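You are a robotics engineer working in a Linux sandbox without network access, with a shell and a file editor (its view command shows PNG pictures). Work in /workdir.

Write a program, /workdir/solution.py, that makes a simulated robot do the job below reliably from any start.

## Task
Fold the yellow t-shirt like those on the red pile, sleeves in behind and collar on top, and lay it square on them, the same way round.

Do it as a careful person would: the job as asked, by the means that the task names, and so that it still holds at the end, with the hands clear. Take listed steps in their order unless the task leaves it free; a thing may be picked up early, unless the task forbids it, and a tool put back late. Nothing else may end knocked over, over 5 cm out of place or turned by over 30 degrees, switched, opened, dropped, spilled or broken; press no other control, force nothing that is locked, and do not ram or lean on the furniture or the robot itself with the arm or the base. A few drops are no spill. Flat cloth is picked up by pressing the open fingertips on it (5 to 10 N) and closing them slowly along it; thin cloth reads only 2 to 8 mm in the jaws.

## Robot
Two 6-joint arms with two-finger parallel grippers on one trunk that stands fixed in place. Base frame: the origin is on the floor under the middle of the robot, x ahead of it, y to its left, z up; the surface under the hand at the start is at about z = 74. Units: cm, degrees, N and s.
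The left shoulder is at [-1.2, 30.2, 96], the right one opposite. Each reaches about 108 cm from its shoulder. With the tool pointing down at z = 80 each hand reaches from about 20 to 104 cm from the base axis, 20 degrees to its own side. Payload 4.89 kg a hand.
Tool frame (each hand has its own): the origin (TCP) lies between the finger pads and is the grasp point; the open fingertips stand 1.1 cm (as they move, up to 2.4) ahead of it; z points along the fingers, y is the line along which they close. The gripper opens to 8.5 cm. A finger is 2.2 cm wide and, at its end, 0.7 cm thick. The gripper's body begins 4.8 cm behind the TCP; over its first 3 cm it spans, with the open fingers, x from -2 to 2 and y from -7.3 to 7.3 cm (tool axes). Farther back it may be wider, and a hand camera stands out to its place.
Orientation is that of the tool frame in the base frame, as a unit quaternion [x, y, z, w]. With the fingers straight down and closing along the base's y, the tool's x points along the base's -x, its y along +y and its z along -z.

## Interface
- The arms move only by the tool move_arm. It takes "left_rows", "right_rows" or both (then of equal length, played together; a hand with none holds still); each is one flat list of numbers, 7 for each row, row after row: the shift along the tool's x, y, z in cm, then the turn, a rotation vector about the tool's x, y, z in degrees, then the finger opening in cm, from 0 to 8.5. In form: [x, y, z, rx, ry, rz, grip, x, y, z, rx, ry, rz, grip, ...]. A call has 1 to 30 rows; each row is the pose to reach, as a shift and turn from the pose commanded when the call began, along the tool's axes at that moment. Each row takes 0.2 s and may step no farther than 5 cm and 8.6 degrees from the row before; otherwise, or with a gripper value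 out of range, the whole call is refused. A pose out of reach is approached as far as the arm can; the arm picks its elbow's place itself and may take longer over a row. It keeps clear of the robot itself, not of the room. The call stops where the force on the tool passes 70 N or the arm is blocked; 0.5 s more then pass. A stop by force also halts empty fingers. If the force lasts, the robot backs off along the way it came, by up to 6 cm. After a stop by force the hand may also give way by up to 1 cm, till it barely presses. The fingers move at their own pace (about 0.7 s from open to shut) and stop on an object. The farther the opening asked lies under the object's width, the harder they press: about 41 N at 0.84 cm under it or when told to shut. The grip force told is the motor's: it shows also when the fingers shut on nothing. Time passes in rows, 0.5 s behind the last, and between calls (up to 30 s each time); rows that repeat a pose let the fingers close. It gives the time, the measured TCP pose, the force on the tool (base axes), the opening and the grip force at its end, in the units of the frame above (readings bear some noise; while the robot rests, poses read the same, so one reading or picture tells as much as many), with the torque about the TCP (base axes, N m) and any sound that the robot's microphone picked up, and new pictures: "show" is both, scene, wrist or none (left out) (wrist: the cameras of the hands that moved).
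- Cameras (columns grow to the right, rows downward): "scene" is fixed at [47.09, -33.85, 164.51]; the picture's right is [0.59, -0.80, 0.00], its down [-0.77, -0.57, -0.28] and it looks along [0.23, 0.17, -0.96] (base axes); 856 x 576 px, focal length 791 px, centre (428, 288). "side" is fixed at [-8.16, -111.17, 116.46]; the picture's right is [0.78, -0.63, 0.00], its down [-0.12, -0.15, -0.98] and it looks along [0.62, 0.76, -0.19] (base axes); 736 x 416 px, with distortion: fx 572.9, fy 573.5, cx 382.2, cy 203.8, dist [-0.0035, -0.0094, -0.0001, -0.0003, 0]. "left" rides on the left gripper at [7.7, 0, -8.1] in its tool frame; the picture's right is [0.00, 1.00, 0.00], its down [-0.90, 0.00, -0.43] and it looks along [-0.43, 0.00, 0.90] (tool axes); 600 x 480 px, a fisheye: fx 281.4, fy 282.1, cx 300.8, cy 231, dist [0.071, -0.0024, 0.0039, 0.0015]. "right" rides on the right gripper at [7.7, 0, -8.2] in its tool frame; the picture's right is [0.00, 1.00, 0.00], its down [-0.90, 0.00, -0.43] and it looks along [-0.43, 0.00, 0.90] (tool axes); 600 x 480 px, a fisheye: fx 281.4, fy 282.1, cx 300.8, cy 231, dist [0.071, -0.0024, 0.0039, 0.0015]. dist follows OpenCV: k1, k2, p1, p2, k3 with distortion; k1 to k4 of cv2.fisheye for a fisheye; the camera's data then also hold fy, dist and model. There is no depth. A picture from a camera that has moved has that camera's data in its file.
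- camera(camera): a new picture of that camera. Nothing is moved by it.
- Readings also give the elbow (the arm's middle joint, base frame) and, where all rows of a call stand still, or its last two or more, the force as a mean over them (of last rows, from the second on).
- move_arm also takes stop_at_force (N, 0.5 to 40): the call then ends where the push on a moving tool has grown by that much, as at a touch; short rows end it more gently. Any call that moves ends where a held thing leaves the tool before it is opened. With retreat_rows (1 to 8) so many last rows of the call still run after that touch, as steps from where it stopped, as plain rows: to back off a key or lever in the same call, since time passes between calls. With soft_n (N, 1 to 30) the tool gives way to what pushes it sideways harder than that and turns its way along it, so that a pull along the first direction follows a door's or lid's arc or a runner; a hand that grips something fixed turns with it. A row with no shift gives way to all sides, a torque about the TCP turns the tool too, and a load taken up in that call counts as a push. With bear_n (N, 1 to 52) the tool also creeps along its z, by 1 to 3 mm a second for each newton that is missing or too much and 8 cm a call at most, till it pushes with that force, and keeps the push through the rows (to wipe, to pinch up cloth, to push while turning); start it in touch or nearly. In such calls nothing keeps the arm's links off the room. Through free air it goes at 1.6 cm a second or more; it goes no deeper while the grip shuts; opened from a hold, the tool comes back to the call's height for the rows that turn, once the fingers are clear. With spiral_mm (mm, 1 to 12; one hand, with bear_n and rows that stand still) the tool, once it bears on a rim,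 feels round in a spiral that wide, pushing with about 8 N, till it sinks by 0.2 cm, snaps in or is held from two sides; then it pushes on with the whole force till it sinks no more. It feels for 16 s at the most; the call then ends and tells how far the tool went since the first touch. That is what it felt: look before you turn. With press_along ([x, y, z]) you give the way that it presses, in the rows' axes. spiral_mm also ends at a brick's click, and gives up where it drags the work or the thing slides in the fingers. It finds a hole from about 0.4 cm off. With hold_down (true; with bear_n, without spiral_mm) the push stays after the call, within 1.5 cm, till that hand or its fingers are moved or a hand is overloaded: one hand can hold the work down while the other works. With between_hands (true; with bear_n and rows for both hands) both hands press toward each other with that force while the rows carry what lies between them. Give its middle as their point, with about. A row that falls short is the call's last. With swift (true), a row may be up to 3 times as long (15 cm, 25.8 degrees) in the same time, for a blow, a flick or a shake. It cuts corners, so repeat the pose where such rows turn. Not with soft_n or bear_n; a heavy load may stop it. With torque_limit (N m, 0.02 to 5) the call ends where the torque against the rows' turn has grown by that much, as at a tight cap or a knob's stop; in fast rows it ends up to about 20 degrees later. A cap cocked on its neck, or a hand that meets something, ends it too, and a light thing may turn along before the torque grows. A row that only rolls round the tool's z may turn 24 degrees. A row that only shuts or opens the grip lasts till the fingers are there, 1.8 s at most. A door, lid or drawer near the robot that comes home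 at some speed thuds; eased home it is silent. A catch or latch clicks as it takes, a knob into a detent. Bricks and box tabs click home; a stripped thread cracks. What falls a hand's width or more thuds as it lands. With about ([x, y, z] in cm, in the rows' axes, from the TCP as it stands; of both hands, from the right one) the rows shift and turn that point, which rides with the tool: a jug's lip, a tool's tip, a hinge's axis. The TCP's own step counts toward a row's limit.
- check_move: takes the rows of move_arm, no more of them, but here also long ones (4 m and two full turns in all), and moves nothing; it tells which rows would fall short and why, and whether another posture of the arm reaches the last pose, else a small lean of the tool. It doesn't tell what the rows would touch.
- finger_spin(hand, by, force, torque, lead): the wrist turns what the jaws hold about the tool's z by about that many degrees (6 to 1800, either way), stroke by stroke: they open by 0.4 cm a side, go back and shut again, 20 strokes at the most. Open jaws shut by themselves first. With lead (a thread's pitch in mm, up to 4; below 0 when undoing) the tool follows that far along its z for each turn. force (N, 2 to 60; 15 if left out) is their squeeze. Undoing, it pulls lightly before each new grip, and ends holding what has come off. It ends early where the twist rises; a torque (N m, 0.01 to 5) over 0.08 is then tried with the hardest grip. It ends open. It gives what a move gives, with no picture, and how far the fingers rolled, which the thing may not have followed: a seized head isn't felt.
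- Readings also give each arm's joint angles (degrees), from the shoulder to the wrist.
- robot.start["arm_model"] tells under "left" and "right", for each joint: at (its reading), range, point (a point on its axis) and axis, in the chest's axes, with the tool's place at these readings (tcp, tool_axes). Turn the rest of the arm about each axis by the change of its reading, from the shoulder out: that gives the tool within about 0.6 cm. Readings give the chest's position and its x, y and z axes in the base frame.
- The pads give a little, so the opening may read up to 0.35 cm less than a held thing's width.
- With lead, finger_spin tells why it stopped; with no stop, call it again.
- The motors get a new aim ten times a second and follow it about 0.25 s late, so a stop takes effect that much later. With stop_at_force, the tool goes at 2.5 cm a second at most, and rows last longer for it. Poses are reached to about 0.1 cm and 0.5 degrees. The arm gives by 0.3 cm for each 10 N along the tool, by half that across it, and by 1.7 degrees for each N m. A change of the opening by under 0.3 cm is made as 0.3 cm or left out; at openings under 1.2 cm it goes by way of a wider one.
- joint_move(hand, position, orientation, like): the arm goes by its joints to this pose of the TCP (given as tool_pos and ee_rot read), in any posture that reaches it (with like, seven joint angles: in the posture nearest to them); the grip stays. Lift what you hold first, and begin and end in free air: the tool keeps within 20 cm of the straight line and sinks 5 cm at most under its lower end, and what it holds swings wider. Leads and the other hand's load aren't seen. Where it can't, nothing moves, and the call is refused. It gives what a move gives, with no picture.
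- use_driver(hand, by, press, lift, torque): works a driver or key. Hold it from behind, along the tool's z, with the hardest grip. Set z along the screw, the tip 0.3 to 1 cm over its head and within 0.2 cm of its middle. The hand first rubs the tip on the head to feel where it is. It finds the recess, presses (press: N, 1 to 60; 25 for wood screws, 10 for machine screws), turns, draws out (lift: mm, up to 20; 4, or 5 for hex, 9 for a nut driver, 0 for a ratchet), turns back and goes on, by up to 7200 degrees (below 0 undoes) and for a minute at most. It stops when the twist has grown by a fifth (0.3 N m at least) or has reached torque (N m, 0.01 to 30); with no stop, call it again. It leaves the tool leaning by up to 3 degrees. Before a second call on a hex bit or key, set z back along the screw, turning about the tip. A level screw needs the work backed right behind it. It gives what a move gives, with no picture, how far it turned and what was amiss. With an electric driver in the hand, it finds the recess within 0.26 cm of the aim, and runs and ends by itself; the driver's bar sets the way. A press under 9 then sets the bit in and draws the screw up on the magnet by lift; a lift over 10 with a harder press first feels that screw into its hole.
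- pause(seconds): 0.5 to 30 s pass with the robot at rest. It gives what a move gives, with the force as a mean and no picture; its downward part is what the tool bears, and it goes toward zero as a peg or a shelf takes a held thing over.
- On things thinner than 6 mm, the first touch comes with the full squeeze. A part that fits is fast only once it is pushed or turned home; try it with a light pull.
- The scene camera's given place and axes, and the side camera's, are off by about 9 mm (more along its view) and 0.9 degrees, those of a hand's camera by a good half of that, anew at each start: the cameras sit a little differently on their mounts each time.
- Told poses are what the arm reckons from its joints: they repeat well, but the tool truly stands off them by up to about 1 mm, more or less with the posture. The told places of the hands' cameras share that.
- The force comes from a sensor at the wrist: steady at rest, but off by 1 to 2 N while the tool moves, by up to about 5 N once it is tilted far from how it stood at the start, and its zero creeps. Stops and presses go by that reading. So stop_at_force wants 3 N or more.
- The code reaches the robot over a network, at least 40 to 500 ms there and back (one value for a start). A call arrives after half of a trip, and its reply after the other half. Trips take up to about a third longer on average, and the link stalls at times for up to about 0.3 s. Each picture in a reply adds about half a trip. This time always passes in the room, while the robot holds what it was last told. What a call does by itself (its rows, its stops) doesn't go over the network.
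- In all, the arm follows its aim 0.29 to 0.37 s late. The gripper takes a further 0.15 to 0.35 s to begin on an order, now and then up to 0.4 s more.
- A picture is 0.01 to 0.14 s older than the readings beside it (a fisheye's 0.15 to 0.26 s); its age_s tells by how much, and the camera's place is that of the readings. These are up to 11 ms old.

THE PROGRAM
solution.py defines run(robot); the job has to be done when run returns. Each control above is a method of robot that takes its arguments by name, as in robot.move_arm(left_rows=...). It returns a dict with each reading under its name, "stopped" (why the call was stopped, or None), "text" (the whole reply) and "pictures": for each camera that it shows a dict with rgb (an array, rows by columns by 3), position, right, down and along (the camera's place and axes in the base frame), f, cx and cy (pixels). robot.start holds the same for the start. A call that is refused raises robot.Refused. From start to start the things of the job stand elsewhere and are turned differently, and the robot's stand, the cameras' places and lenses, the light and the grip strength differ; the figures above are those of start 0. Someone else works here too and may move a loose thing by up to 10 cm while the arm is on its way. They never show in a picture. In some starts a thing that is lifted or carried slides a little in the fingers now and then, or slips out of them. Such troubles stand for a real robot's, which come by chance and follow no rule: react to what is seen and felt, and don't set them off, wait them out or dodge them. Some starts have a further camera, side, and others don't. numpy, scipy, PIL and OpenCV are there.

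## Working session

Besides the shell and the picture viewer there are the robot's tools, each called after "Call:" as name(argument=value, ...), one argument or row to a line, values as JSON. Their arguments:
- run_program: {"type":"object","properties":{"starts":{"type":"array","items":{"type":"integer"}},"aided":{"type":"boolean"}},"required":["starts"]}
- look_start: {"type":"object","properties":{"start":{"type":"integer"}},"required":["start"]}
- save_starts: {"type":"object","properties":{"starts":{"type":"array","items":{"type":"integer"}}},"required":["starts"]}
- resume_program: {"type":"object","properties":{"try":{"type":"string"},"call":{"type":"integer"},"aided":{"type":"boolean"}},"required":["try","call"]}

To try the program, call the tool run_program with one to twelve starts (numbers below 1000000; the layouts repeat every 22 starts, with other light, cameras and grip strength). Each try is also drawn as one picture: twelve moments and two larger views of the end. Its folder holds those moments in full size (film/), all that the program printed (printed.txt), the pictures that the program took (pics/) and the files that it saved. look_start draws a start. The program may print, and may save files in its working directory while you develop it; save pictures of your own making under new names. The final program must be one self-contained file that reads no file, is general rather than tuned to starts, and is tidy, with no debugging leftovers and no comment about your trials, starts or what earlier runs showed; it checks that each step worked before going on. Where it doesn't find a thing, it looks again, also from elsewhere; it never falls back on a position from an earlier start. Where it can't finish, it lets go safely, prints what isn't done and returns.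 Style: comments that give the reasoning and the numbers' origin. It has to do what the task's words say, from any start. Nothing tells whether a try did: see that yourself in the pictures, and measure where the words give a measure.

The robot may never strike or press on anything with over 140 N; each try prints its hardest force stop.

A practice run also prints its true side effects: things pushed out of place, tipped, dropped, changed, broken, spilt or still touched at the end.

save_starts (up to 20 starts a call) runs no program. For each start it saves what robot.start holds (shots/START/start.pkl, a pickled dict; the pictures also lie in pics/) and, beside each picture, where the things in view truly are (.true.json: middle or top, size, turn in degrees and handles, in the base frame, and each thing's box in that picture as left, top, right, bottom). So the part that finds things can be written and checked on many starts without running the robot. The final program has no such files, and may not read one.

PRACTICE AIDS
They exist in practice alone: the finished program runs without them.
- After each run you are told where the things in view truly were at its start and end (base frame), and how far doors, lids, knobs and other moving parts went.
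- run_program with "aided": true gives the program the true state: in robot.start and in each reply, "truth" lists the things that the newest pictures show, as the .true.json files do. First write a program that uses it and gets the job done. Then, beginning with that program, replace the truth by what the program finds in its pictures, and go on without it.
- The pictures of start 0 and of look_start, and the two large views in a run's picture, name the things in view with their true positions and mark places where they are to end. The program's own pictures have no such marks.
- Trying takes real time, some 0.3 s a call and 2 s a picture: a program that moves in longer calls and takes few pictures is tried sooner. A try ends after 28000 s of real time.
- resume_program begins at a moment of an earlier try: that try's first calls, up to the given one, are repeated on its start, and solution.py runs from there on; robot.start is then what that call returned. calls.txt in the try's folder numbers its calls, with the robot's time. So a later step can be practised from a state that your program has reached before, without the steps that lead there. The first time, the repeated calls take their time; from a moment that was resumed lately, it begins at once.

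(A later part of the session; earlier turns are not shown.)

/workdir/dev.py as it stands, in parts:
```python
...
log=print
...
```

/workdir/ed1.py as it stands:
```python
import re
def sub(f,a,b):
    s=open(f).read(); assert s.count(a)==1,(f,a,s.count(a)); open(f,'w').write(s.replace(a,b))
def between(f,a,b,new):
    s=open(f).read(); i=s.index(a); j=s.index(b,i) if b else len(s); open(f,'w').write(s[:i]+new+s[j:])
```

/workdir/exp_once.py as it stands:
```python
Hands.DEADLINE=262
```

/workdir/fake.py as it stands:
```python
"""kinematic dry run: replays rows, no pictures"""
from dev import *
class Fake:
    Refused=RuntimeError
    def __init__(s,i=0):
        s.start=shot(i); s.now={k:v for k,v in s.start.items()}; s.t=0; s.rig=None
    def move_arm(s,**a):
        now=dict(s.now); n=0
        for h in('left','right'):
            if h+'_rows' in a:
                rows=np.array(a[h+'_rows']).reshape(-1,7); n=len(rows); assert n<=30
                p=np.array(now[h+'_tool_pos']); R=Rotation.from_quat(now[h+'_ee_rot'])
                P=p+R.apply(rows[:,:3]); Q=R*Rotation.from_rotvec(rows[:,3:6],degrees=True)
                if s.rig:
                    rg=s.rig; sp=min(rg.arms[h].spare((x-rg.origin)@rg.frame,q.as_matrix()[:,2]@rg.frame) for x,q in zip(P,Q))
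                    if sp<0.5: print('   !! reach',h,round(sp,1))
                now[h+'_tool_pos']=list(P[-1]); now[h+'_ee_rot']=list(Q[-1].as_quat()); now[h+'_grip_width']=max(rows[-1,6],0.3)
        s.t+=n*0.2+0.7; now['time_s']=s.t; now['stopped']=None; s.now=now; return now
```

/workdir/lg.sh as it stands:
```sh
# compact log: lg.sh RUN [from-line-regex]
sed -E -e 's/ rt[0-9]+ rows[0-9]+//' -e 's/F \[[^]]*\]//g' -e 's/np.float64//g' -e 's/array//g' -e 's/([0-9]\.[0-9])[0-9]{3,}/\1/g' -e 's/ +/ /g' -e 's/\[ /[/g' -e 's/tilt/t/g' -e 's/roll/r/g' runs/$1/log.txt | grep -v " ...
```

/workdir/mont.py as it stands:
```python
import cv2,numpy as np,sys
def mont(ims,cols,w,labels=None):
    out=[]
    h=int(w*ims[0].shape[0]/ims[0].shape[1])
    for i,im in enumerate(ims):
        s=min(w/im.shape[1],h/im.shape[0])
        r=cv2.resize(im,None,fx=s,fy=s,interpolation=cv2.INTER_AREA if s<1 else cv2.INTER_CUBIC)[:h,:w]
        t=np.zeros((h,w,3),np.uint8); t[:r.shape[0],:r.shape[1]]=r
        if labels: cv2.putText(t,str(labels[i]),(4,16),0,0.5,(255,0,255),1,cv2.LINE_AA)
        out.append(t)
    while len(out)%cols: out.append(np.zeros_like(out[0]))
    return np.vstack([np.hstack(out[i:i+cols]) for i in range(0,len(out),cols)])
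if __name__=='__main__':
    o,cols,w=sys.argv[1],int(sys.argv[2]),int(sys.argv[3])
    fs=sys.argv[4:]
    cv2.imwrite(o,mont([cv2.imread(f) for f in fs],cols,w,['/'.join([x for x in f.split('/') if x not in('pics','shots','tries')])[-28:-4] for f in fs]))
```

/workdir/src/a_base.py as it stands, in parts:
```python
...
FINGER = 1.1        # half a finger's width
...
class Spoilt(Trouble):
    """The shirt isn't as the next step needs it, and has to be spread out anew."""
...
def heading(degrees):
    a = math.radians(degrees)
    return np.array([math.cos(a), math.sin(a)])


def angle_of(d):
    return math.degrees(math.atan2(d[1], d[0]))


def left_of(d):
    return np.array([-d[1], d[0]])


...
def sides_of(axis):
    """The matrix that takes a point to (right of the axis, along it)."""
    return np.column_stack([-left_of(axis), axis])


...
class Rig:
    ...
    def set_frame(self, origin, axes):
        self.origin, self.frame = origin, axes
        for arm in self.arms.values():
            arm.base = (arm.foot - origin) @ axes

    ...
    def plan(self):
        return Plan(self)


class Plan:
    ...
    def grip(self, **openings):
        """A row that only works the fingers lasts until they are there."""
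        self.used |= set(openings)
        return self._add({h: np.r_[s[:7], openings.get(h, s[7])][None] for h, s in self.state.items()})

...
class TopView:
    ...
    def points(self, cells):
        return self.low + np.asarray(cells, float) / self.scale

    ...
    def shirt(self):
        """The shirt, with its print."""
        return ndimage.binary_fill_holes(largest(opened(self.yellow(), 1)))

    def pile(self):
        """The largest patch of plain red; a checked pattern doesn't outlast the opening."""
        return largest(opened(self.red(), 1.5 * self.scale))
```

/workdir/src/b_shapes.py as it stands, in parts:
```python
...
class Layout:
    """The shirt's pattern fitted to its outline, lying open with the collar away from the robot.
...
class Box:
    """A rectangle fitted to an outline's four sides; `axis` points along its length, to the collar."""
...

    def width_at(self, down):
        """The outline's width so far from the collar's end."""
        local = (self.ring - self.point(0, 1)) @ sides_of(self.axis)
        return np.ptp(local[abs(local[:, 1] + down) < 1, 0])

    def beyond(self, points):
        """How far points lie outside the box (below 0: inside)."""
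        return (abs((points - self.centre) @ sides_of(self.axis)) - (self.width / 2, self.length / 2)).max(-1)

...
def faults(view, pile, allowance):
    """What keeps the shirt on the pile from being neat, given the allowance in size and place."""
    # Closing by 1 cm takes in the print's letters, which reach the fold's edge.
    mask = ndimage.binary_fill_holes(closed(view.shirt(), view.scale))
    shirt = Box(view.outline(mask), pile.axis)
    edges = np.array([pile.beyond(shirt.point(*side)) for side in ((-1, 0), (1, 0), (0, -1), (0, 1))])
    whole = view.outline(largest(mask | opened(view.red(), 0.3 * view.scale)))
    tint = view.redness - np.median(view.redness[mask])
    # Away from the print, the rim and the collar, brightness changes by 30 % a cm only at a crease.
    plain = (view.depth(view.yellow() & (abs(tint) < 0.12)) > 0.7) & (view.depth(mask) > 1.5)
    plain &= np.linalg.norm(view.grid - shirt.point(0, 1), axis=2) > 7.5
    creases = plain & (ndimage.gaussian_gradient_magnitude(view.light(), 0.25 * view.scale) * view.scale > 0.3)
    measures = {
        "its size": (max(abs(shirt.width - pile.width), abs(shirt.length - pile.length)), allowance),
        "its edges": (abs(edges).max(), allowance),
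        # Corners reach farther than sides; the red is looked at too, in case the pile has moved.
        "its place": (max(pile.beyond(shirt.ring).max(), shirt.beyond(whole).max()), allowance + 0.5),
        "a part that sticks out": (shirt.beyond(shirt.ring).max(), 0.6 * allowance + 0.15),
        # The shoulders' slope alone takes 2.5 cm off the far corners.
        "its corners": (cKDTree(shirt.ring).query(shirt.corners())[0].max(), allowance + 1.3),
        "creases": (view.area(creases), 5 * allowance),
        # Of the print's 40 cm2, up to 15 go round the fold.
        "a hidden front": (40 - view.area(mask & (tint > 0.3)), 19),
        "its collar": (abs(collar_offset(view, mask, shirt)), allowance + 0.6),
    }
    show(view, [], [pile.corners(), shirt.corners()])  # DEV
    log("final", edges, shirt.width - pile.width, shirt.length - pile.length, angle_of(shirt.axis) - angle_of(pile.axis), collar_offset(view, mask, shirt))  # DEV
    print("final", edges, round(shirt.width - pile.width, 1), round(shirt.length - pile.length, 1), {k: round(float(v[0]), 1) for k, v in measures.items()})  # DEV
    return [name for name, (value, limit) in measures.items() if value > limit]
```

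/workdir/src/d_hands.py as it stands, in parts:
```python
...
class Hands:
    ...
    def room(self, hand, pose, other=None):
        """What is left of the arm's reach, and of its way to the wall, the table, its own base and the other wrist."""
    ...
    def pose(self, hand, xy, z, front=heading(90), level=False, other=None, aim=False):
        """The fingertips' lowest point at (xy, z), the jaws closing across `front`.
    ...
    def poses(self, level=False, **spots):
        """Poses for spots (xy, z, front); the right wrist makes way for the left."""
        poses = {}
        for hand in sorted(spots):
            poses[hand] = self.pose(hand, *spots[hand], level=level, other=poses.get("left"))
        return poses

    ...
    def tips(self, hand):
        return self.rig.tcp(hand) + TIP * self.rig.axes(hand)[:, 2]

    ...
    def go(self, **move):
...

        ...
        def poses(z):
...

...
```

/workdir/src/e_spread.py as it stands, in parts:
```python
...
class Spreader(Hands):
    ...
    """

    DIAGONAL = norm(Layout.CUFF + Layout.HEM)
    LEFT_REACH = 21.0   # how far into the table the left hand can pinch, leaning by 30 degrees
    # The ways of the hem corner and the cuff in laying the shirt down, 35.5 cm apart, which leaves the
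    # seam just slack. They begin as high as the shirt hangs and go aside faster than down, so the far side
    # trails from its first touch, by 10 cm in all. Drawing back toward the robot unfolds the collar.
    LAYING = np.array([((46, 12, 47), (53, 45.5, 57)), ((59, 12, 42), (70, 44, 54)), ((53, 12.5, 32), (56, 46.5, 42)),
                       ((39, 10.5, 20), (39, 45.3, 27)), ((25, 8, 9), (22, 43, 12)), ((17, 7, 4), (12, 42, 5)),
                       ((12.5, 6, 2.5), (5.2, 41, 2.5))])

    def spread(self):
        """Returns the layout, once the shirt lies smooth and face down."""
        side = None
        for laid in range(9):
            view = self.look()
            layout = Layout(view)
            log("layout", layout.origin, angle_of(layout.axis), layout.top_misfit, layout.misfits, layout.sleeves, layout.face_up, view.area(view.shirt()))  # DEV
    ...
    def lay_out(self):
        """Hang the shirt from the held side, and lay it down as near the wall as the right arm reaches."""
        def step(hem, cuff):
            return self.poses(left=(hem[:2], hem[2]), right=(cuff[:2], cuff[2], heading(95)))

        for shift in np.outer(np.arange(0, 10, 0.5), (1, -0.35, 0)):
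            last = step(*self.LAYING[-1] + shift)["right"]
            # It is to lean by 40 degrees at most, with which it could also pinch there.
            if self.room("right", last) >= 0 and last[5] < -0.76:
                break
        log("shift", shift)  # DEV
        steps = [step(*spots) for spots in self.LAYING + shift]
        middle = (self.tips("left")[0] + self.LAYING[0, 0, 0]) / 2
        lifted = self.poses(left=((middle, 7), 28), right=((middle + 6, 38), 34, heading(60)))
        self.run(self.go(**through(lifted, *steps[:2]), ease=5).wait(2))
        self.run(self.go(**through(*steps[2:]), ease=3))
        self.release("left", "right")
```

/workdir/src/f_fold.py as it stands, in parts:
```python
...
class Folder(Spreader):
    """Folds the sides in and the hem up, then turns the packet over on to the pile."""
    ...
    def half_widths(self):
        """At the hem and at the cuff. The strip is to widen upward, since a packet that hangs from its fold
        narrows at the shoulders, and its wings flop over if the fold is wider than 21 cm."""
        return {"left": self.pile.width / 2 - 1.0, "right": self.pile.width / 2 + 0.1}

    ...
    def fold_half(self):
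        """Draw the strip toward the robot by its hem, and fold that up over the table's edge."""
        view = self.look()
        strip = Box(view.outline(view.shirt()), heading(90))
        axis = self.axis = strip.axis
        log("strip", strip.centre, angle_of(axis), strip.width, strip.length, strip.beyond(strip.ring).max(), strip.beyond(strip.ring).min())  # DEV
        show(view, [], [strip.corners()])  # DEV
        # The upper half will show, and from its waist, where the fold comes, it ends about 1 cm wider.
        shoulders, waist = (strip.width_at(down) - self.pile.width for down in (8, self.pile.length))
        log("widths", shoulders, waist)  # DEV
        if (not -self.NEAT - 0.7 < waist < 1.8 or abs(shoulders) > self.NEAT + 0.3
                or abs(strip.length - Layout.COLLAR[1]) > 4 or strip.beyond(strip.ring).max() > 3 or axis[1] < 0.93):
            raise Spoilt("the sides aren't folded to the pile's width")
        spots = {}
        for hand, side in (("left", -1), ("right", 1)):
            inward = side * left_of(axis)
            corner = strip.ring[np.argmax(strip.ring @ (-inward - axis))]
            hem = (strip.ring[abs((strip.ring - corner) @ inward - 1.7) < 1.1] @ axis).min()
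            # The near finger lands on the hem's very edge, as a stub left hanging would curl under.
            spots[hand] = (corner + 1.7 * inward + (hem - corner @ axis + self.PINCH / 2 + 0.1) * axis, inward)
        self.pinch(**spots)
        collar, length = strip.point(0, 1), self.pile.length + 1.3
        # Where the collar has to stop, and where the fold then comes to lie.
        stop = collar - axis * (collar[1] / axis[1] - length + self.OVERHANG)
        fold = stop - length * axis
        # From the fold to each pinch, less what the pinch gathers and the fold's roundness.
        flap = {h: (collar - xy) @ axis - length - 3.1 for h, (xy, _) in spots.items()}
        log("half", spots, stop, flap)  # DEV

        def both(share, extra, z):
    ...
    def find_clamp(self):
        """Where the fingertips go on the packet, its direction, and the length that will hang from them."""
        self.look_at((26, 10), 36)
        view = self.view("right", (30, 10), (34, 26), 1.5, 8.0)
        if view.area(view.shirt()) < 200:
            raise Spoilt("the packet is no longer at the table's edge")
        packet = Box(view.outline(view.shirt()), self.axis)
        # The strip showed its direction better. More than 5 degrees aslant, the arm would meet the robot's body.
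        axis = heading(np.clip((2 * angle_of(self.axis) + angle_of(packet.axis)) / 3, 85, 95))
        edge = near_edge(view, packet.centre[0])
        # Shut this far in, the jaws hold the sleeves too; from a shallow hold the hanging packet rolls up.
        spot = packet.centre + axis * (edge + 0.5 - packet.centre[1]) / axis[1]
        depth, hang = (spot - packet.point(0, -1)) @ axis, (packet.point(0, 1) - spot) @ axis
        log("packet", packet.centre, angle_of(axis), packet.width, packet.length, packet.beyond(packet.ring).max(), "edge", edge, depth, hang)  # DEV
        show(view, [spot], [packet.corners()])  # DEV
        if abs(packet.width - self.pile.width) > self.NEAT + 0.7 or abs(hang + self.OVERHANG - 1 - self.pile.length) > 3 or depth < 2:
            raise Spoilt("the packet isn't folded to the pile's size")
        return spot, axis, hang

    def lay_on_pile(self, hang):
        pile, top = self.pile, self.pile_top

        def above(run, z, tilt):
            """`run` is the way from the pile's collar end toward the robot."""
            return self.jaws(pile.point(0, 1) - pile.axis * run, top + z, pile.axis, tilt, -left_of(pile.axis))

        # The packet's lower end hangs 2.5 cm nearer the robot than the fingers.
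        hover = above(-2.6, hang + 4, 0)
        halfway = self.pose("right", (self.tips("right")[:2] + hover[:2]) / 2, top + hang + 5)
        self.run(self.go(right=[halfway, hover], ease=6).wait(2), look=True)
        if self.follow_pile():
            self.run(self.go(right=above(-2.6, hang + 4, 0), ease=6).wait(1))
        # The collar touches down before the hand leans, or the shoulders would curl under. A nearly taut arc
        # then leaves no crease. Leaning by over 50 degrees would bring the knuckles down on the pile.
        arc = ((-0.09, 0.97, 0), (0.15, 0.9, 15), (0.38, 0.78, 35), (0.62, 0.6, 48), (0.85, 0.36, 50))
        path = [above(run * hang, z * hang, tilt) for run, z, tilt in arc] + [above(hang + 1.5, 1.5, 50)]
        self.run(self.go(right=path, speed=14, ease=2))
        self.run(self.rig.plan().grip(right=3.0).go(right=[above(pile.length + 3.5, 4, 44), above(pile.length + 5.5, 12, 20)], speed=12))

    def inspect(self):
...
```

```bash
cd /workdir && cat > t23.py <<'E'
from t17 import *
import dev
seen={}
for R in sorted(os.listdir('runs')):
    if not os.path.exists(f'runs/{R}/state.pkl'): continue
    n=int(R.split('start')[1])%22
    try:
        z=pickle.load(open(f'runs/{R}/state.pkl','rb'))
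        if z['pile'] and 'width' in z['pile']: seen[n]=R
    except Exception as e: pass
for n,R in sorted(seen.items()):
    z=pickle.load(open(f'runs/{R}/state.pkl','rb')); p=Box.__new__(Box); p.__dict__.update(z['pile'])
    sh=[l.strip() for l in open(f'runs/{R}/log.txt') if l.startswith('shift')]
    ext=np.ptp(p.ring@sides_of(p.axis),axis=0) if hasattr(p,'ring') else None
    print(n,R,p.centre.round(1),round(angle_of(p.axis)),round(p.width,1),round(p.length,1),ext,'gap@(54,39)',round(float(p.beyond(np.array([54,39.]))),1),sh[:1])
E
python3 t23.py; sh lg.sh 053_start146 | grep -E "shift|layout|fold|strip|widths|packet|final|pile"
```

```text
0 038_start44 [70.8 18.4] 87 20.7 23.4 [21.28 23.72] gap@(54,39) 8.1 []
1 047_start67 [78.3 17.6] 97 20.3 23.0 [20.88 23.29] gap@(54,39) 12.9 []
2 038_start46 [70.4 32.5] 74 19.8 22.5 [20.44 22.73] gap@(54,39) 7.6 []
3 034_start25 [69.8 30.7] 90 20.1 22.8 [20.75 23.01] gap@(54,39) 5.7 []
4 042_start70 [75.2 29.3] 61 20.5 23.1 [21.09 23.37] gap@(54,39) 13.1 []
5 042_start49 [68.8 16.9] 97 20.3 23.1 [20.95 23.37] gap@(54,39) 12.1 []
6 058_start138 [69.1 31.3] 84 20.3 22.9 [20.92 23.2 ] gap@(54,39) 5.7 []
9 051_start119 [77.8 22.9] 76 20.4 23.0 [20.96 23.3 ] gap@(54,39) 16.8 ['shift [ 2.  -0.7  0. ]']
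10 032_start32 [66.  25.6] 60 20.2 22.9 [20.8  23.09] gap@(54,39) 7.0 []
11 060_start143 [78.1 21.9] 65 20.4 23.0 [20.96 23.29] gap@(54,39) 18.8 []
12 048_start100 [74.1 35.5] 96 20.2 22.9 [20.9  23.22] gap@(54,39) 9.5 []
13 048_start101 [69.3 27.4] 100 20.3 23.0 [20.92 23.24] gap@(54,39) 3.0 []
14 053_start146 [67.9 31.5] 111 20.2 23.0 [20.87 23.21] gap@(54,39) 0.5 ['shift [ 4.  -1.4  0. ]']
15 048_start103 [77.5 32.7] 79 20.3 23.1 [20.95 23.31] gap@(54,39) 14.2 []
16 049_start104 [73.8 28.4] 118 20.4 23.1 [20.9  23.32] gap@(54,39) 7.0 []
17 049_start105 [77.2 24.4] 109 20.3 23.0 [20.88 23.3 ] gap@(54,39) 10.0 []
18 049_start106 [75.1 23.1] 91 20.2 22.9 [20.82 23.19] gap@(54,39) 10.6 []
19 053_start151 [76.3 31.4] 103 20.4 23.1 [21.05 23.38] gap@(54,39) 9.7 ['shift [ 4.5 -1.6  0. ]']
20 059_start130 [74.2 34.9] 122 20.3 23.1 [20.97 23.42] gap@(54,39) 4.8 []
pile 4.1 [67.8 31.5] 111.0 20.2 22.9
layout [17.9 -12.1] 63.9 4.3 {-1: (28.3), 1: (28.8)} {-1: (11.5), 1: (12.0)} False 349.4
shift [4. -1.4 0. ]
layout [31.7 2.4] 90.4 0.7 {-1: (0.6), 1: (0.7)} {-1: (25.6), 1: (24.6)} False 1666.04
fold {'left': (([46.5, 4.2]), ([-0., 1.])), 'right': (([52.1, 38.3]), ([-1., -0.]))} {'left': (6.5), 'right': (9.5)} {'left': 0.0, 'right': (0.7)} 3.1
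layout [34.3 2.4] 91.4 {-1: (0.5)} {-1: (25.3)} {'left': (8.2), 'right': (8.2)} {'left': (9.1), 'right': (10.2)}
fold {'left': (([19.9, 3.5]), ([-0., 1.])), 'right': (([9.5, 38. ]), ([-0.7, 0.7]))} {'left': (4.0), 'right': (11.2)} {'left': 0.0, 'right': (-0.0)} 0.0
strip [32.4 25.6] 90.6 18.5 47.1 0.5 -1.5
widths -1.8 -1.3
pile 4.1 [67.9 31.5] 110.9 20.2 22.9
packet [33.5 6.6] 90.0 18.4 22.1 0.5 edge -0.6 4.2 17.8
final [-1.3 -0.6 1. 1.5] -1.8 2.5 -1.7 1.5
```

```bash
cd /workdir && cp -r src old/src_060 && cat > e.py <<'E'
from ed1 import sub, between
F='src/f_fold.py'; S='src/e_spread.py'; B='src/b_shapes.py'
sub(F,'"right": self.pile.width / 2 + 0.1}','"right": self.pile.width / 2 - 0.45}')
sub(F,'self.pile.length + 1.3','self.pile.length + 0.9')
sub(F,'''        depth, hang = (spot''','''        # Both wings are to be equally long, as one of over 10.9 cm flops forward.
        across, along = ((packet.ring - spot) @ sides_of(axis)).T
        across = across[abs(along - 1.5) < 2]
        spot -= left_of(axis) * (across.min() + across.max()) / 2
        depth, hang = (spot''')
sub(F,'''        self.run(self.rig.plan().grip(right=3.0).go(right=[above(pile.length + 3.5, 4, 44), above(pile.length + 5.5, 12, 20)], speed=12))
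''','''        # The lower finger slips out from under the fold if it backs off 22 degrees flatter than it points.
        run, z = (hang + 1.5, 1.5) + 8.4 * heading(68 - math.degrees(math.acos(-path[-1][5])))
        self.run(self.rig.plan().grip(right=3.0).go(right=[above(run, z, 44), above(run + 2, z + 8, 20)], speed=12))
''')
sub(S,'((25, 8, 9), (22, 43, 12)), ((17, 7, 4), (12, 42, 5)),','((26, 8, 9), (22, 43, 12)), ((18.5, 7, 4), (12, 42, 5)),')
sub(S,'((12.5, 6, 2.5), (5.2, 41, 2.5))','((14, 6, 2.5), (5.2, 41, 2.5))')
sub(S,'''            # It is to lean by 40 degrees at most, with which it could also pinch there.
            if self.room("right", last) >= 0 and last[5] < -0.76:
''','''            # With a lean of 40 degrees it could also pinch there; it takes 47 to keep the far cuff off the pile.
            crowded = self.pile.beyond(self.LAYING[-1, 1, :2] + shift[:2] + (2 * Layout.CUFF[0] - 4, -2)) < self.CLEAR + 0.5
            if self.room("right", last) >= 0 and -last[5] > math.cos(math.radians(47 if crowded else 40.5)):
''')
E
python3 e.py && sh mk.sh exp_once.py && cat dev.py | head -30 && cat > t24.py <<'E'
from t17 import *
import dev
seen={}
for R in sorted(os.listdir('runs')):
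    if not os.path.exists(f'runs/{R}/state.pkl'): continue
    n=int(R.split('start')[1])%22
    try:
        z=pickle.load(open(f'runs/{R}/state.pkl','rb'))
        if z['pile'] and 'width' in z['pile']: seen[n]=R
    except Exception as e: pass
dev.note=lambda *a:None
for n,R in sorted(seen.items()):
    r=Fake(n); f=Folder(r); r.rig=f.rig
    z=pickle.load(open(f'runs/{R}/state.pkl','rb')); f.rig.set_frame(z['o'],z['f']); f.pile_top=z['top']
    f.pile=Box.__new__(Box); f.pile.__dict__.update(z['pile'])
    print(n,R,f.rig.right.base.round(1),end=' ')
    dev.log=lambda *a:print(*a,end=' ')
    f.rig.grip={'left':0,'right':0}
    f.release=lambda *a:None
    try:
        f.run(f.go(**f.poses(left=((30,8),1),right=((40,42),1))))
        f.lay_out()
        print('tilt',round(math.degrees(math.acos(-f.rig.pose('right')[5]))),f.tips('right').round(1))
    except Exception as e: print('EXC',e)
E
ls shots | head -30; python3 t24.py
```

```text
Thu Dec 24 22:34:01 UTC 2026
import glob,os,json,pickle,numpy as np,cv2
def source(): return ''.join(open(f).read() for f in sorted(glob.glob('/workdir/src/*.py')))
exec(compile(source(),'main','exec'),globals())
def shot(i): return pickle.load(open(f'/workdir/shots/{i}/start.pkl','rb'))
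def loadcam(png):
    c=json.load(open(png[:-4]+'.json')); c['rgb']=cv2.imread(png)[...,::-1].copy(); return c
def save(f,rgb): cv2.imwrite(f,np.ascontiguousarray(rgb[...,::-1]))
from mont import mont
def things(i):
    ts={}
    for f in glob.glob(f'/workdir/shots/{i%22}/pics/*.true.json'):
        t=json.load(open(f)); t=t if isinstance(t,list) else t['things']
        for x in t:
            if x['name'] not in ts or x['centre'][2]>ts[x['name']]['centre'][2]: ts[x['name']]=x
    return ts
np.set_printoptions(precision=2,suppress=True,linewidth=200)
def runview(run,pic,low=(-4,-8),high=(100,62),z=0.3,scale=10):
    fr=np.load(f'/workdir/runs/{run}/frame.npz')
    if pic is None: f=sorted(glob.glob(f'/workdir/runs/{run}/pics/*_right.png'))[-1]
    else: f=f'/workdir/runs/{run}/pics/{pic}.png'
    return TopView(Picture(loadcam(f),fr['o'],fr['f']),low,high,z,scale)
def draw(v,marks=(),lines=(),g=5):
    im=v.rgb.copy()
    for x in range(-10,110,g):
        for y in range(-10,70,g): cv2.circle(im,tuple(v.cells((x,y)).astype(int)),2 if x%10==0 and y%10==0 else 1,(255,255,255),-1)
    for m in marks: cv2.circle(im,tuple(v.cells(m).astype(int)),3,(255,0,255),1)
    for l in lines: cv2.polylines(im,[v.cells(l).astype(np.int32)],True,(0,0,255),1,cv2.LINE_AA)
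    im=np.ascontiguousarray(im[::-1,:,::-1])
    for x in range(0,110,10):
        cv2.putText(im,str(x),(int(v.cells((x,0))[0])-6,im.shape[0]-3),0,0.35,(255,255,0),1)
0
1
10
11
12
13
14
15
16
17
18
19
2
20
21
22
23
3
4
5
6
7
8
9
0 038_start44 [ 84.4 -23.1  22.1] shift [ 0. -0.  0.] tilt 27 [ 5.2 41.   3. ]
1 047_start67 [ 84.2 -22.7  22. ] shift [ 0. -0.  0.] tilt 27 [ 5.2 41.   3. ]
2 038_start46 [ 89.  -22.9  22. ] shift [ 0. -0.  0.] tilt 39 [ 5.2 41.   3.2]
3 034_start25 [ 84.7 -23.4  22.1] shift [ 0. -0.  0.] tilt 30 [ 5.2 41.   3. ]
4 042_start70 [ 84.6 -22.6  21.9] shift [ 0. -0.  0.] tilt 27 [ 5.2 41.   3. ]
5 042_start49 [ 85.1 -22.3  22. ] shift [ 0. -0.  0.] tilt 27 [ 5.2 41.   3. ]
6 058_start138 [ 84.1 -23.   22. ] shift [ 0. -0.  0.] tilt 27 [ 5.2 41.   3. ]
9 051_start119 [ 87.4 -28.2  22. ] shift [ 2.  -0.7  0. ] tilt 39 [ 7.2 40.3  3.2]
10 032_start32 [ 84.  -22.6  22. ] shift [ 0. -0.  0.] tilt 27 [ 5.2 41.   3. ]
11 060_start143 [ 83.8 -22.4  22.1] shift [ 0. -0.  0.] tilt 24 [ 5.2 41.   2.9]
12 048_start100 [ 79.7 -22.9  22. ] shift [ 0. -0.  0.] tilt 21 [ 5.2 41.   2.9]
13 048_start101 [ 84.3 -23.7  22.1] shift [ 0. -0.  0.] tilt 27 [ 5.2 41.   3. ]
14 053_start146 [ 89.5 -28.9  22.1] shift [ 3.   -1.05  0.  ] tilt 45 [ 8.2 40.   3.3]
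15 048_start103 [ 79.7 -22.2  22. ] shift [ 0. -0.  0.] tilt 18 [ 5.2 41.   2.8]
16 049_start104 [ 83.4 -23.5  22.1] shift [ 0. -0.  0.] tilt 27 [ 5.2 41.   3. ]
17 049_start105 [ 84.2 -22.2  22. ] shift [ 0. -0.  0.] tilt 27 [ 5.2 41.   3. ]
18 049_start106 [ 84.  -23.5  22. ] shift [ 0. -0.  0.] tilt 27 [ 5.2 41.   3. ]
19 053_start151 [ 89.8 -28.7  22. ] shift [ 4.  -1.4  0. ] tilt 39 [ 9.2 39.6  3.2]
20 059_start130 [ 89.5 -23.3  22. ] shift [ 0.5  -0.17  0.  ] tilt 39 [ 5.7 40.8  3.2]
```

```bash
cd /workdir && cat > e.py <<'E'
from ed1 import sub, between
F='src/f_fold.py'; S='src/e_spread.py'; B='src/b_shapes.py'
between(S,'            # With a lean of 40 degrees it could','        middle = (self.tips("left")[0]','''            # It is to lean by 40 degrees at most, with which it could also pinch there.
            if self.room("right", last) >= 0 and last[5] < -0.76:
                break
        ways = self.LAYING + shift
        # Laid 7 degrees aslant, the far cuff comes 5.5 cm farther back, which may take it past a near pile.
        straight, aslant = self.pile.beyond(ways[-1, 1, :2] + np.array([(46.7, -2.5), (46.5, 3)]))
        if straight < min(aslant - 1, 2 * FINGER):
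            ways[3:, 0] += (4.2, 1.3, 0)
        log("shift", shift, straight, aslant)  # DEV
        steps = [step(*spots) for spots in ways]
''')
sub(S,'((14, 6, 2.5), (5.2, 41, 2.5))','((14, 6.3, 2.5), (5.2, 41, 2.5))')
E
python3 e.py && sh mk.sh exp_once.py && python3 t24.py; python3 fin.py 053_start138 053_start143 053_start146 053_start151 052_start116 052_start124 052_start129 052_start130; for r in 052_start116 052_start124 052_start129 052_start130 053_start138 053_start143 053_start151; do echo $r; sh lg.sh $r | grep -E "^(strip|widths|packet|final)"; done
```

```text
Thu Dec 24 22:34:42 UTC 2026
0 038_start44 [ 84.4 -23.1  22.1] shift [ 0. -0.  0.] 9.45296550390552 13.040928399523816 tilt 27 [ 5.2 41.   3. ]
1 047_start67 [ 84.2 -22.7  22. ] shift [ 0. -0.  0.] 13.32455510314602 18.12864836238269 tilt 27 [ 5.2 41.   3. ]
2 038_start46 [ 89.  -22.9  22. ] shift [ 0. -0.  0.] 9.49100503335115 11.187328411025664 tilt 39 [ 5.2 41.   3.2]
3 034_start25 [ 84.7 -23.4  22.1] shift [ 0. -0.  0.] 7.79029490016946 7.9822423791936075 tilt 30 [ 5.2 41.   3. ]
4 042_start70 [ 84.6 -22.6  21.9] shift [ 0. -0.  0.] 14.660532199889404 17.48493814881224 tilt 27 [ 5.2 41.   3. ]
5 042_start49 [ 85.1 -22.3  22. ] shift [ 0. -0.  0.] 11.880251554662369 17.367308009252877 tilt 27 [ 5.2 41.   3. ]
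6 058_start138 [ 84.1 -23.   22. ] shift [ 0. -0.  0.] 7.712949507545382 8.465559691369215 tilt 27 [ 5.2 41.   3. ]
9 051_start119 [ 87.4 -28.2  22. ] shift [ 2.  -0.7  0. ] 16.564718000496544 18.066029634028446 tilt 39 [ 7.2 40.3  3.2]
10 032_start32 [ 84.  -22.6  22. ] shift [ 0. -0.  0.] 8.533883412626205 11.482690170917872 tilt 27 [ 5.2 41.   3. ]
11 060_start143 [ 83.8 -22.4  22.1] shift [ 0. -0.  0.] 20.49585378097661 22.96458701546061 tilt 24 [ 5.2 41.   2.9]
12 048_start100 [ 79.7 -22.9  22. ] shift [ 0. -0.  0.] 11.636329585588783 11.241034163906942 tilt 21 [ 5.2 41.   2.9]
13 048_start101 [ 84.3 -23.7  22.1] shift [ 0. -0.  0.] 5.126616069431721 7.8156753020022265 tilt 27 [ 5.2 41.   3. ]
14 053_start146 [ 89.5 -28.9  22.1] shift [ 4.  -1.4  0. ] -0.929590586362437 3.2153945430419633 tilt 39 [ 9.2 39.6  3.2]
15 048_start103 [ 79.7 -22.2  22. ] shift [ 0. -0.  0.] 16.12351022167629 17.339750057415074 tilt 18 [ 5.2 41.   2.8]
16 049_start104 [ 83.4 -23.5  22.1] shift [ 0. -0.  0.] 7.537461246840197 12.507864649712802 tilt 27 [ 5.2 41.   3. ]
17 049_start105 [ 84.2 -22.2  22. ] shift [ 0. -0.  0.] 10.172735078620661 15.43043833294713 tilt 27 [ 5.2 41.   3. ]
18 049_start106 [ 84.  -23.5  22. ] shift [ 0. -0.  0.] 12.753130722770031 12.820779072213092 tilt 27 [ 5.2 41.   3. ]
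19 053_start151 [ 89.8 -28.7  22. ] shift [ 4.  -1.4  0. ] 8.294071662877748 7.209266911755776 tilt 39 [ 9.2 39.6  3.2]
20 059_start130 [ 89.5 -23.3  22. ] shift [ 0.5  -0.17  0.  ] 6.468957589447562 7.771784239293842 tilt 39 [ 5.7 40.8  3.2]
053_start138 top 7.0 ext [22.15 24.25] fill 0.76 dW -0.8 dL -0.3 turn -10
053_start143 top 5.8 ext [21.38 25.34] fill 0.80 dW -0.8 dL 1.1 turn -0
053_start146 top 5.1 ext [20.27 27.29] fill 0.78 dW -1.9 dL 2.6 turn -2
053_start151 top 4.5 ext [20.91 24.26] fill 0.87 dW -0.5 dL -0.0 turn 2
052_start116 top 6.1 ext [22.77 24.02] fill 0.72 dW -2.6 dL 2.4 turn 21
052_start129 top 4.8 ext [20.88 24.37] fill 0.79 dW -1.4 dL 0.2 turn 1
052_start116
strip [36.2 26.2] 93.3 19.2 46.7 0.9 -2.3
packet [37.3 6. ] 94.0 19.1 20.5 0.7 edge -0.0 4.6 15.8
final [-1. -2.7 -2.2 2.9] -2.6 2.3 20.5 3.25
052_start124
strip [33. 26.1] 95.1 17.3 46.7 0.7 -1.5
052_start129
strip [37. 24.6] 91.3 18.2 47.4 1.3 -1.8
packet [37.5 7.3] 89.8 19.5 20.8 0.3 edge 0.6 4.1 16.6
final [-0.9 -0.4 -0.1 0.3] -1.3 0.2 0.5 0.0
052_start130
strip [34.6 25.9] 88.1 17.0 47.9 1.1 -1.4
053_start138
strip [34.1 25.2] 87.5 18.8 47.2 1.8 -2.1
widths 1.9 -0.8
packet [32.8 6.9] 85.3 21.3 21.1 1.3 edge 2.6e-15 4.0 16.9
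final [-1.1 -0.1 -1.1 0.5] -0.8 -0.2 -9.9 -0.5
053_start143
strip [35. 25.8] 88.2 19.2 47.6 1.1 -1.9
widths 0.7 -0.3
packet [33.7 7.8] 87.0 20.4 21.4 1.0 edge 0.6 4.0 17.3
final [-1.4 0.6 0.5 0.6] -0.7 1.1 -0.1 -0.25
053_start151
strip [38.8 23.2] 82.5 19.9 48.2 1.1 -1.5
widths 0.9 -0.0
packet [37.8 5.6] 85.0 20.7 22.5 0.7 edge -1.1 4.9 17.5
final [-0.9 0.4 0.5 -0.6] -0.5 -0.0 2.4 0.75
```

```bash
cd /workdir && ls runs/053_start151 runs/053_start151/pics | head -60; f=$(ls runs/053_start151/pics/*.true.json 2>/dev/null | tail -1); echo $f; cat runs/053_start151/printed.txt | tail -20; grep "   truth" runs/053_start151/log.txt | tail -2
```

```text
runs/053_start151:
calls.txt
film
film.png
frame.npz
log.txt
pics
printed.txt
solution.py
state.pkl
top01.png
top02.png
top03.png
top04.png
top05.png
top06.png
top07.png
top08.png
top09.png
top10.png
top11.png
top12.png
top13.png
top14.png
top15.png
top16.png
top17.png
top18.png
top19.png
top20.png
top21.png
top22.png

runs/053_start151/pics:
000_left.json
000_left.png
000_right.json
000_right.png
000_scene.json
000_scene.png
000_side.json
000_side.png
001_right.json
001_right.png
008_right.json
008_right.png
010_right.json
010_right.png
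016_right.json
016_right.png
017_right.json
017_right.png
019_right.json
019_right.png
020_left.json
020_left.png
020_right.json
020_right.png
022_right.json
022_right.png

final [-0.9  0.4  0.5 -0.6] -0.5 -0.0 {'its size': 0.5, 'its edges': 0.9, 'its place': 1.5, 'a part that sticks out': 1.0, 'its corners': 1.9, 'creases': 1.5, 'a hidden front': 6.3, 'its collar': 0.8}
The yellow shirt lies folded on the pile.
   truth [70.  40.3  4.8] [79.9 43.   4.5] [74.2 30.2  5.7] [79.9 32.4  6.8] [73.  40.3  5.5] 0.24 82.6
   truth [70.  40.3  4.8] [79.9 43.   4.5] [74.2 30.2  5.7] [79.9 32.4  6.8] [73.  40.3  5.5] 0.24 82.6
```

```bash
cd /workdir && for r in runs/05[2-9]* runs/060*; do echo $r; grep -E "^final|Not done|lies folded|trying" $r/printed.txt | cut -c1-260; done; python3 fin.py 053_start138 053_start143 053_start146 053_start151 052_start116 052_start129 054_start138 055_start143 056_start130 057_start138 058_start138 059_start130 060_start143
```

```text
runs/052_start116
final [-1.  -2.7 -2.2  2.9] -2.6 2.4 {'its size': 2.6, 'its edges': 2.9, 'its place': 2.2, 'a part that sticks out': 1.4, 'its corners': 4.6, 'creases': 13.4, 'a hidden front': 23.9, 'its collar': 3.2}
Not done: the yellow shirt doesn't lie neatly folded on the pile, as the shirt is on the pile, but not neat, for its size and its edges and its corners and creases and a hidden front and its collar
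runs/052_start124
trying again: the sides aren't folded to the pile's width
Not done: the yellow shirt doesn't lie neatly folded on the pile, as too much time has gone
runs/052_start129
final [-0.9 -0.4 -0.1  0.3] -1.4 0.2 {'its size': 1.4, 'its edges': 0.9, 'its place': 1.3, 'a part that sticks out': 1.3, 'its corners': 3.1, 'creases': 0.0, 'a hidden front': 3.5, 'its collar': 0.0}
The yellow shirt lies folded on the pile.
runs/052_start130
trying again: the sides aren't folded to the pile's width
Not done: the yellow shirt doesn't lie neatly folded on the pile, as too much time has gone
runs/053_start138
final [-1.1 -0.1 -1.1  0.5] -0.8 -0.3 {'its size': 0.8, 'its edges': 1.1, 'its place': 2.1, 'a part that sticks out': 1.7, 'its corners': 3.6, 'creases': 36.4, 'a hidden front': 16.5, 'its collar': 0.5}
Not done: the yellow shirt doesn't lie neatly folded on the pile, as the shirt is on the pile, but not neat, for a part that sticks out and creases
runs/053_start143
final [-1.4  0.6  0.5  0.6] -0.8 1.1 {'its size': 1.1, 'its edges': 1.4, 'its place': 1.6, 'a part that sticks out': 1.0, 'its corners': 3.5, 'creases': 2.0, 'a hidden front': 7.6, 'its collar': 0.2}
The yellow shirt lies folded on the pile.
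runs/053_start146
final [-1.3 -0.6  1.   1.5] -1.9 2.6 {'its size': 2.6, 'its edges': 1.5, 'its place': 2.2, 'a part that sticks out': 1.4, 'its corners': 3.9, 'creases': 0.9, 'a hidden front': 9.2, 'its collar': 1.5}
Not done: the yellow shirt doesn't lie neatly folded on the pile, as the shirt is on the pile, but not neat, for its size and its corners
runs/053_start151
final [-0.9  0.4  0.5 -0.6] -0.5 -0.0 {'its size': 0.5, 'its edges': 0.9, 'its place': 1.5, 'a part that sticks out': 1.0, 'its corners': 1.9, 'creases': 1.5, 'a hidden front': 6.3, 'its collar': 0.8}
The yellow shirt lies folded on the pile.
runs/054_start138
runs/055_start143
runs/056_start130
runs/057_start138
final [-1.4  0.1 -0.1  0.9] -1.2 1.0 {'its size': 1.2, 'its edges': 1.4, 'its place': 1.4, 'a part that sticks out': 0.9, 'its corners': 4.2, 'creases': 4.3, 'a hidden front': 5.0, 'its collar': 1.8}
runs/058_start138
final [-1.  -2.1 -0.7  1. ] -3.1 0.3 {'its size': 3.1, 'its edges': 2.1, 'its place': 2.3, 'a part that sticks out': 1.5, 'its corners': 2.5, 'creases': 5.2, 'a hidden front': 5.3, 'its collar': 1.8}
runs/059_start130
final [-1.3  0.8  0.1  1.2] -0.5 1.3 {'its size': 1.3, 'its edges': 1.3, 'its place': 1.6, 'a part that sticks out': 1.3, 'its corners': 3.2, 'creases': 1.9, 'a hidden front': 12.3, 'its collar': 0.5}
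runs/060_start143
final [-2.4 -2.2  5.5 -8.7] -4.6 -3.2 {'its size': 4.6, 'its edges': 8.7, 'its place': 8.2, 'a part that sticks out': 2.6, 'its corners': 3.4, 'creases': 0.6, 'a hidden front': 37.2, 'its collar': 0.5}
053_start138 top 7.0 ext [22.15 24.25] fill 0.76 dW -0.8 dL -0.3 turn -10
053_start143 top 5.8 ext [21.38 25.34] fill 0.80 dW -0.8 dL 1.1 turn -0
053_start146 top 5.1 ext [20.27 27.29] fill 0.78 dW -1.9 dL 2.6 turn -2
053_start151 top 4.5 ext [20.91 24.26] fill 0.87 dW -0.5 dL -0.0 turn 2
052_start116 top 6.1 ext [22.77 24.02] fill 0.72 dW -2.6 dL 2.4 turn 21
052_start129 top 4.8 ext [20.88 24.37] fill 0.79 dW -1.4 dL 0.2 turn 1
057_start138 top 4.9 ext [20.75 25.08] fill 0.80 dW -1.2 dL 1.0 turn 7
058_start138 top 5.3 ext [19.13 24.87] fill 0.79 dW -3.1 dL 0.3 turn 3
059_start130 top 5.0 ext [21.5  25.91] fill 0.80 dW -0.5 dL 1.3 turn 1
060_start143 top 5.8 ext [20.58 21.97] fill 0.67 dW -4.6 dL -3.2 turn -1
```

View /workdir/v/a.png

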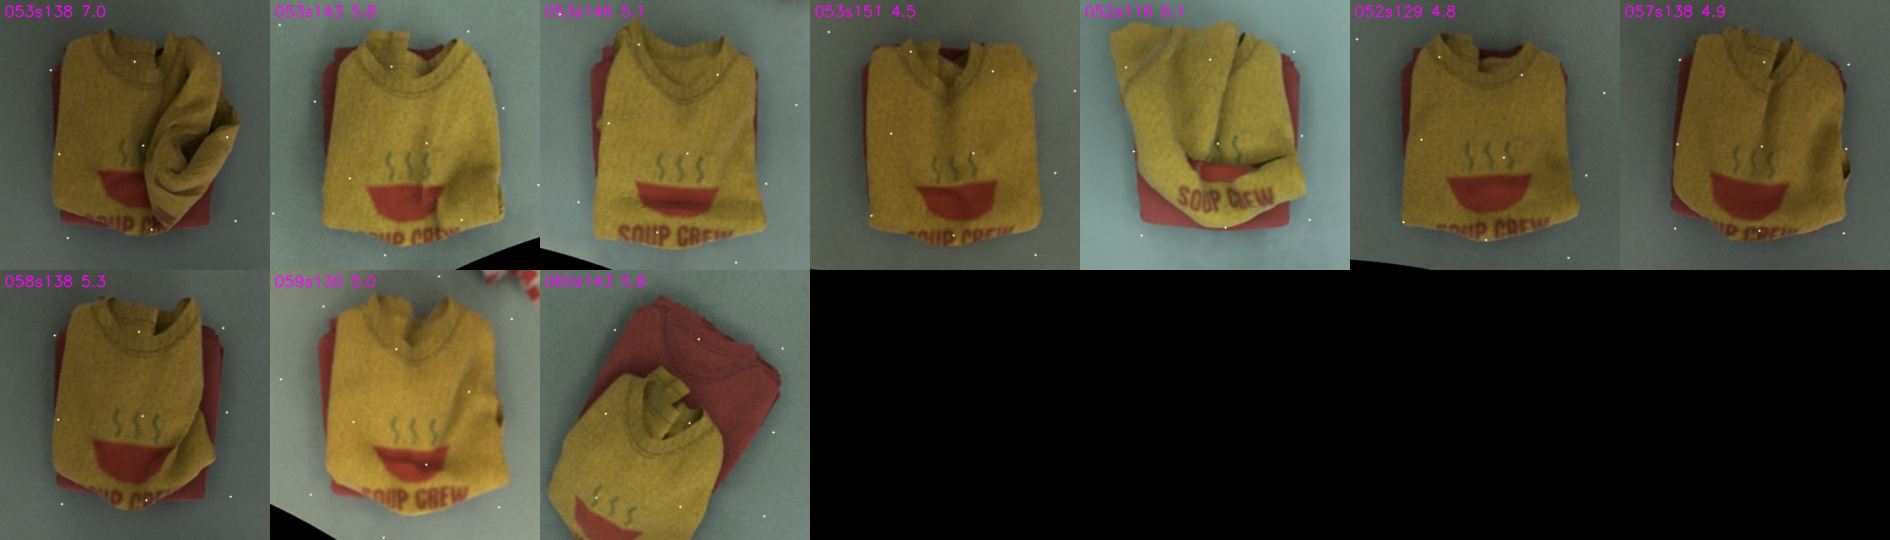

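```bash
cd /workdir && cat > e.py <<'E'
from ed1 import sub, between
F='src/f_fold.py'; S='src/e_spread.py'; B='src/b_shapes.py'
between(F,'        # The upper half will show, and from','        spots = {}\n','''        # The jaws will hold the packet 6 cm from its fold. Much wider than the pile there, its wings would flop over.
        shoulders, held = (strip.width_at(down) - self.pile.width for down in (8, self.pile.length - 6))
        log("widths", shoulders, held)  # DEV
        if (not -self.NEAT - 0.4 < held < 1.4 or abs(shoulders) > self.NEAT + 0.3
                or abs(strip.length - Layout.COLLAR[1]) > 4 or strip.beyond(strip.ring).max() > 3 or axis[1] < 0.93):
            raise Spoilt("the sides aren't folded to the pile's width")
''')
sub(B,'''        "its size": (max(abs(shirt.width - pile.width), abs(shirt.length - pile.length)), allowance),
''','''        "its size": (max(abs(shirt.width - pile.width), abs(shirt.length - pile.length)), allowance),
        # Seen from above, the pile's rounded edges hide about 0.5 cm of its full extent.
        "its extent": ((shirt.extent() - pile.extent()).max(), allowance + 0.5),
''')
sub(B,'''    def width_at(self, down):''','''    def extent(self):
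        """The outline's width and length over all its bulges."""
        return np.ptp(self.ring @ sides_of(self.axis), axis=0)

    def width_at(self, down):''')
E
python3 e.py && sh mk.sh exp_once.py && cat t18.py | head -40; python3 t18.py 2>&1 | tail -20
```

```text
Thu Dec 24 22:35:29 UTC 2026
from t17 import *
R='048_start101'; f,z=setup(R)
cur={'left':'051','right':'058'}
f.rig.picture=lambda h: Picture(loadcam(f'runs/{R}/pics/{cur[h]}_{h}.png'),z['o'],z['f'])
f.lowest_tip=lambda v:Tip(np.array([21,16.]),heading(180),90)
f.close_tip=lambda h,t:t
f.look(); f.take_from_heap(None); f.lay_out()
   6.6 [ 36.   -34.    26.    -0.    -0.    -1.    -2.23] [17.   16.   16.    0.    0.   -1.   40.39]
   9.3 [ 36.   -34.    26.    -0.    -0.    -1.    -2.23] [22.1  16.   -0.38  0.    0.   -1.   42.99]
   14.8 [ 36.   -34.    26.    -0.    -0.    -1.    -2.23] [24.    3.5  63.16 -0.28  0.13 -0.95  6.7 ]
   20.1 [30.    5.5  24.11  0.01  0.1  -0.99 -5.37] [ 53.41  54.44  15.     0.     0.    -1.   -12.39]
trail [36.3 15.3] [-0.43 -0.9 ] 76.18658696141264 45.26820402498727
   23.4 [ 36.77  16.3    0.07   0.17   0.37  -0.91 -26.54] [ 53.41  54.44  15.     0.     0.    -1.   -12.39]
   27.1 [37.    9.   42.55  0.07  0.5  -0.87  0.5 ] [44.69 52.6  42.34 -0.14  0.27 -0.95 -8.83]
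   30.2 [ 16.     9.    14.23  -0.12   0.17  -0.98 -13.36] [ 23.69  52.6   14.34  -0.19   0.24  -0.95 -21.47]
   33.1 [ 16.     9.    14.23  -0.12   0.17  -0.98 -13.36] [ 44.    26.    34.    -0.    -0.    -1.   -26.96]
third [(array([35.78, 15.01]), 73, array([18.44,  9.35])), (array([38.89, 47.63]), 75, array([15.84, 42.02]))]
   34.6 [ 11.9    6.63   3.84  -0.29   0.12  -0.95 -14.55] [ 44.    26.    34.    -0.    -0.    -1.   -26.96]
   36.3 [ 11.9    6.63  12.78  -0.29   0.12  -0.95 -16.4 ] [ 44.    26.    34.    -0.    -0.    -1.   -26.96]
   40.8 [ 36.   -34.    26.    -0.    -0.    -1.    -2.23] [ 7.72  3.71 16.   -0.   -0.   -1.   64.15]
   43.5 [ 36.   -34.    26.    -0.    -0.    -1.    -2.23] [11.9   6.63 -0.38 -0.   -0.   -1.   67.54]
   51.7 [34.78 10.01 20.23  0.02  0.21 -0.98 -2.12] [ 37.78  42.01  14.    -0.    -0.    -1.   -25.72]
   54.8 [35.18 15.93  0.07 -0.17  0.37 -0.91 24.2 ] [ 37.78  42.01  14.    -0.    -0.    -1.   -25.72]
shift [ 0. -0.  0.] 5.126616069431721 7.8156753020022265
   60.1 [59.   12.   42.82  0.25  0.7  -0.67 22.18] [70.   44.   54.12 -0.02  0.1  -0.99  4.62]
   65.6 [ 14.     6.3    2.73  -0.19   0.08  -0.98 -13.49] [  5.2   41.     3.    -0.35   0.29  -0.89 -41.39]
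   67.3 [ 14.     6.3   11.56  -0.19   0.08  -0.98 -14.38] [  5.2   41.    12.15  -0.39   0.32  -0.87 -48.65]
```

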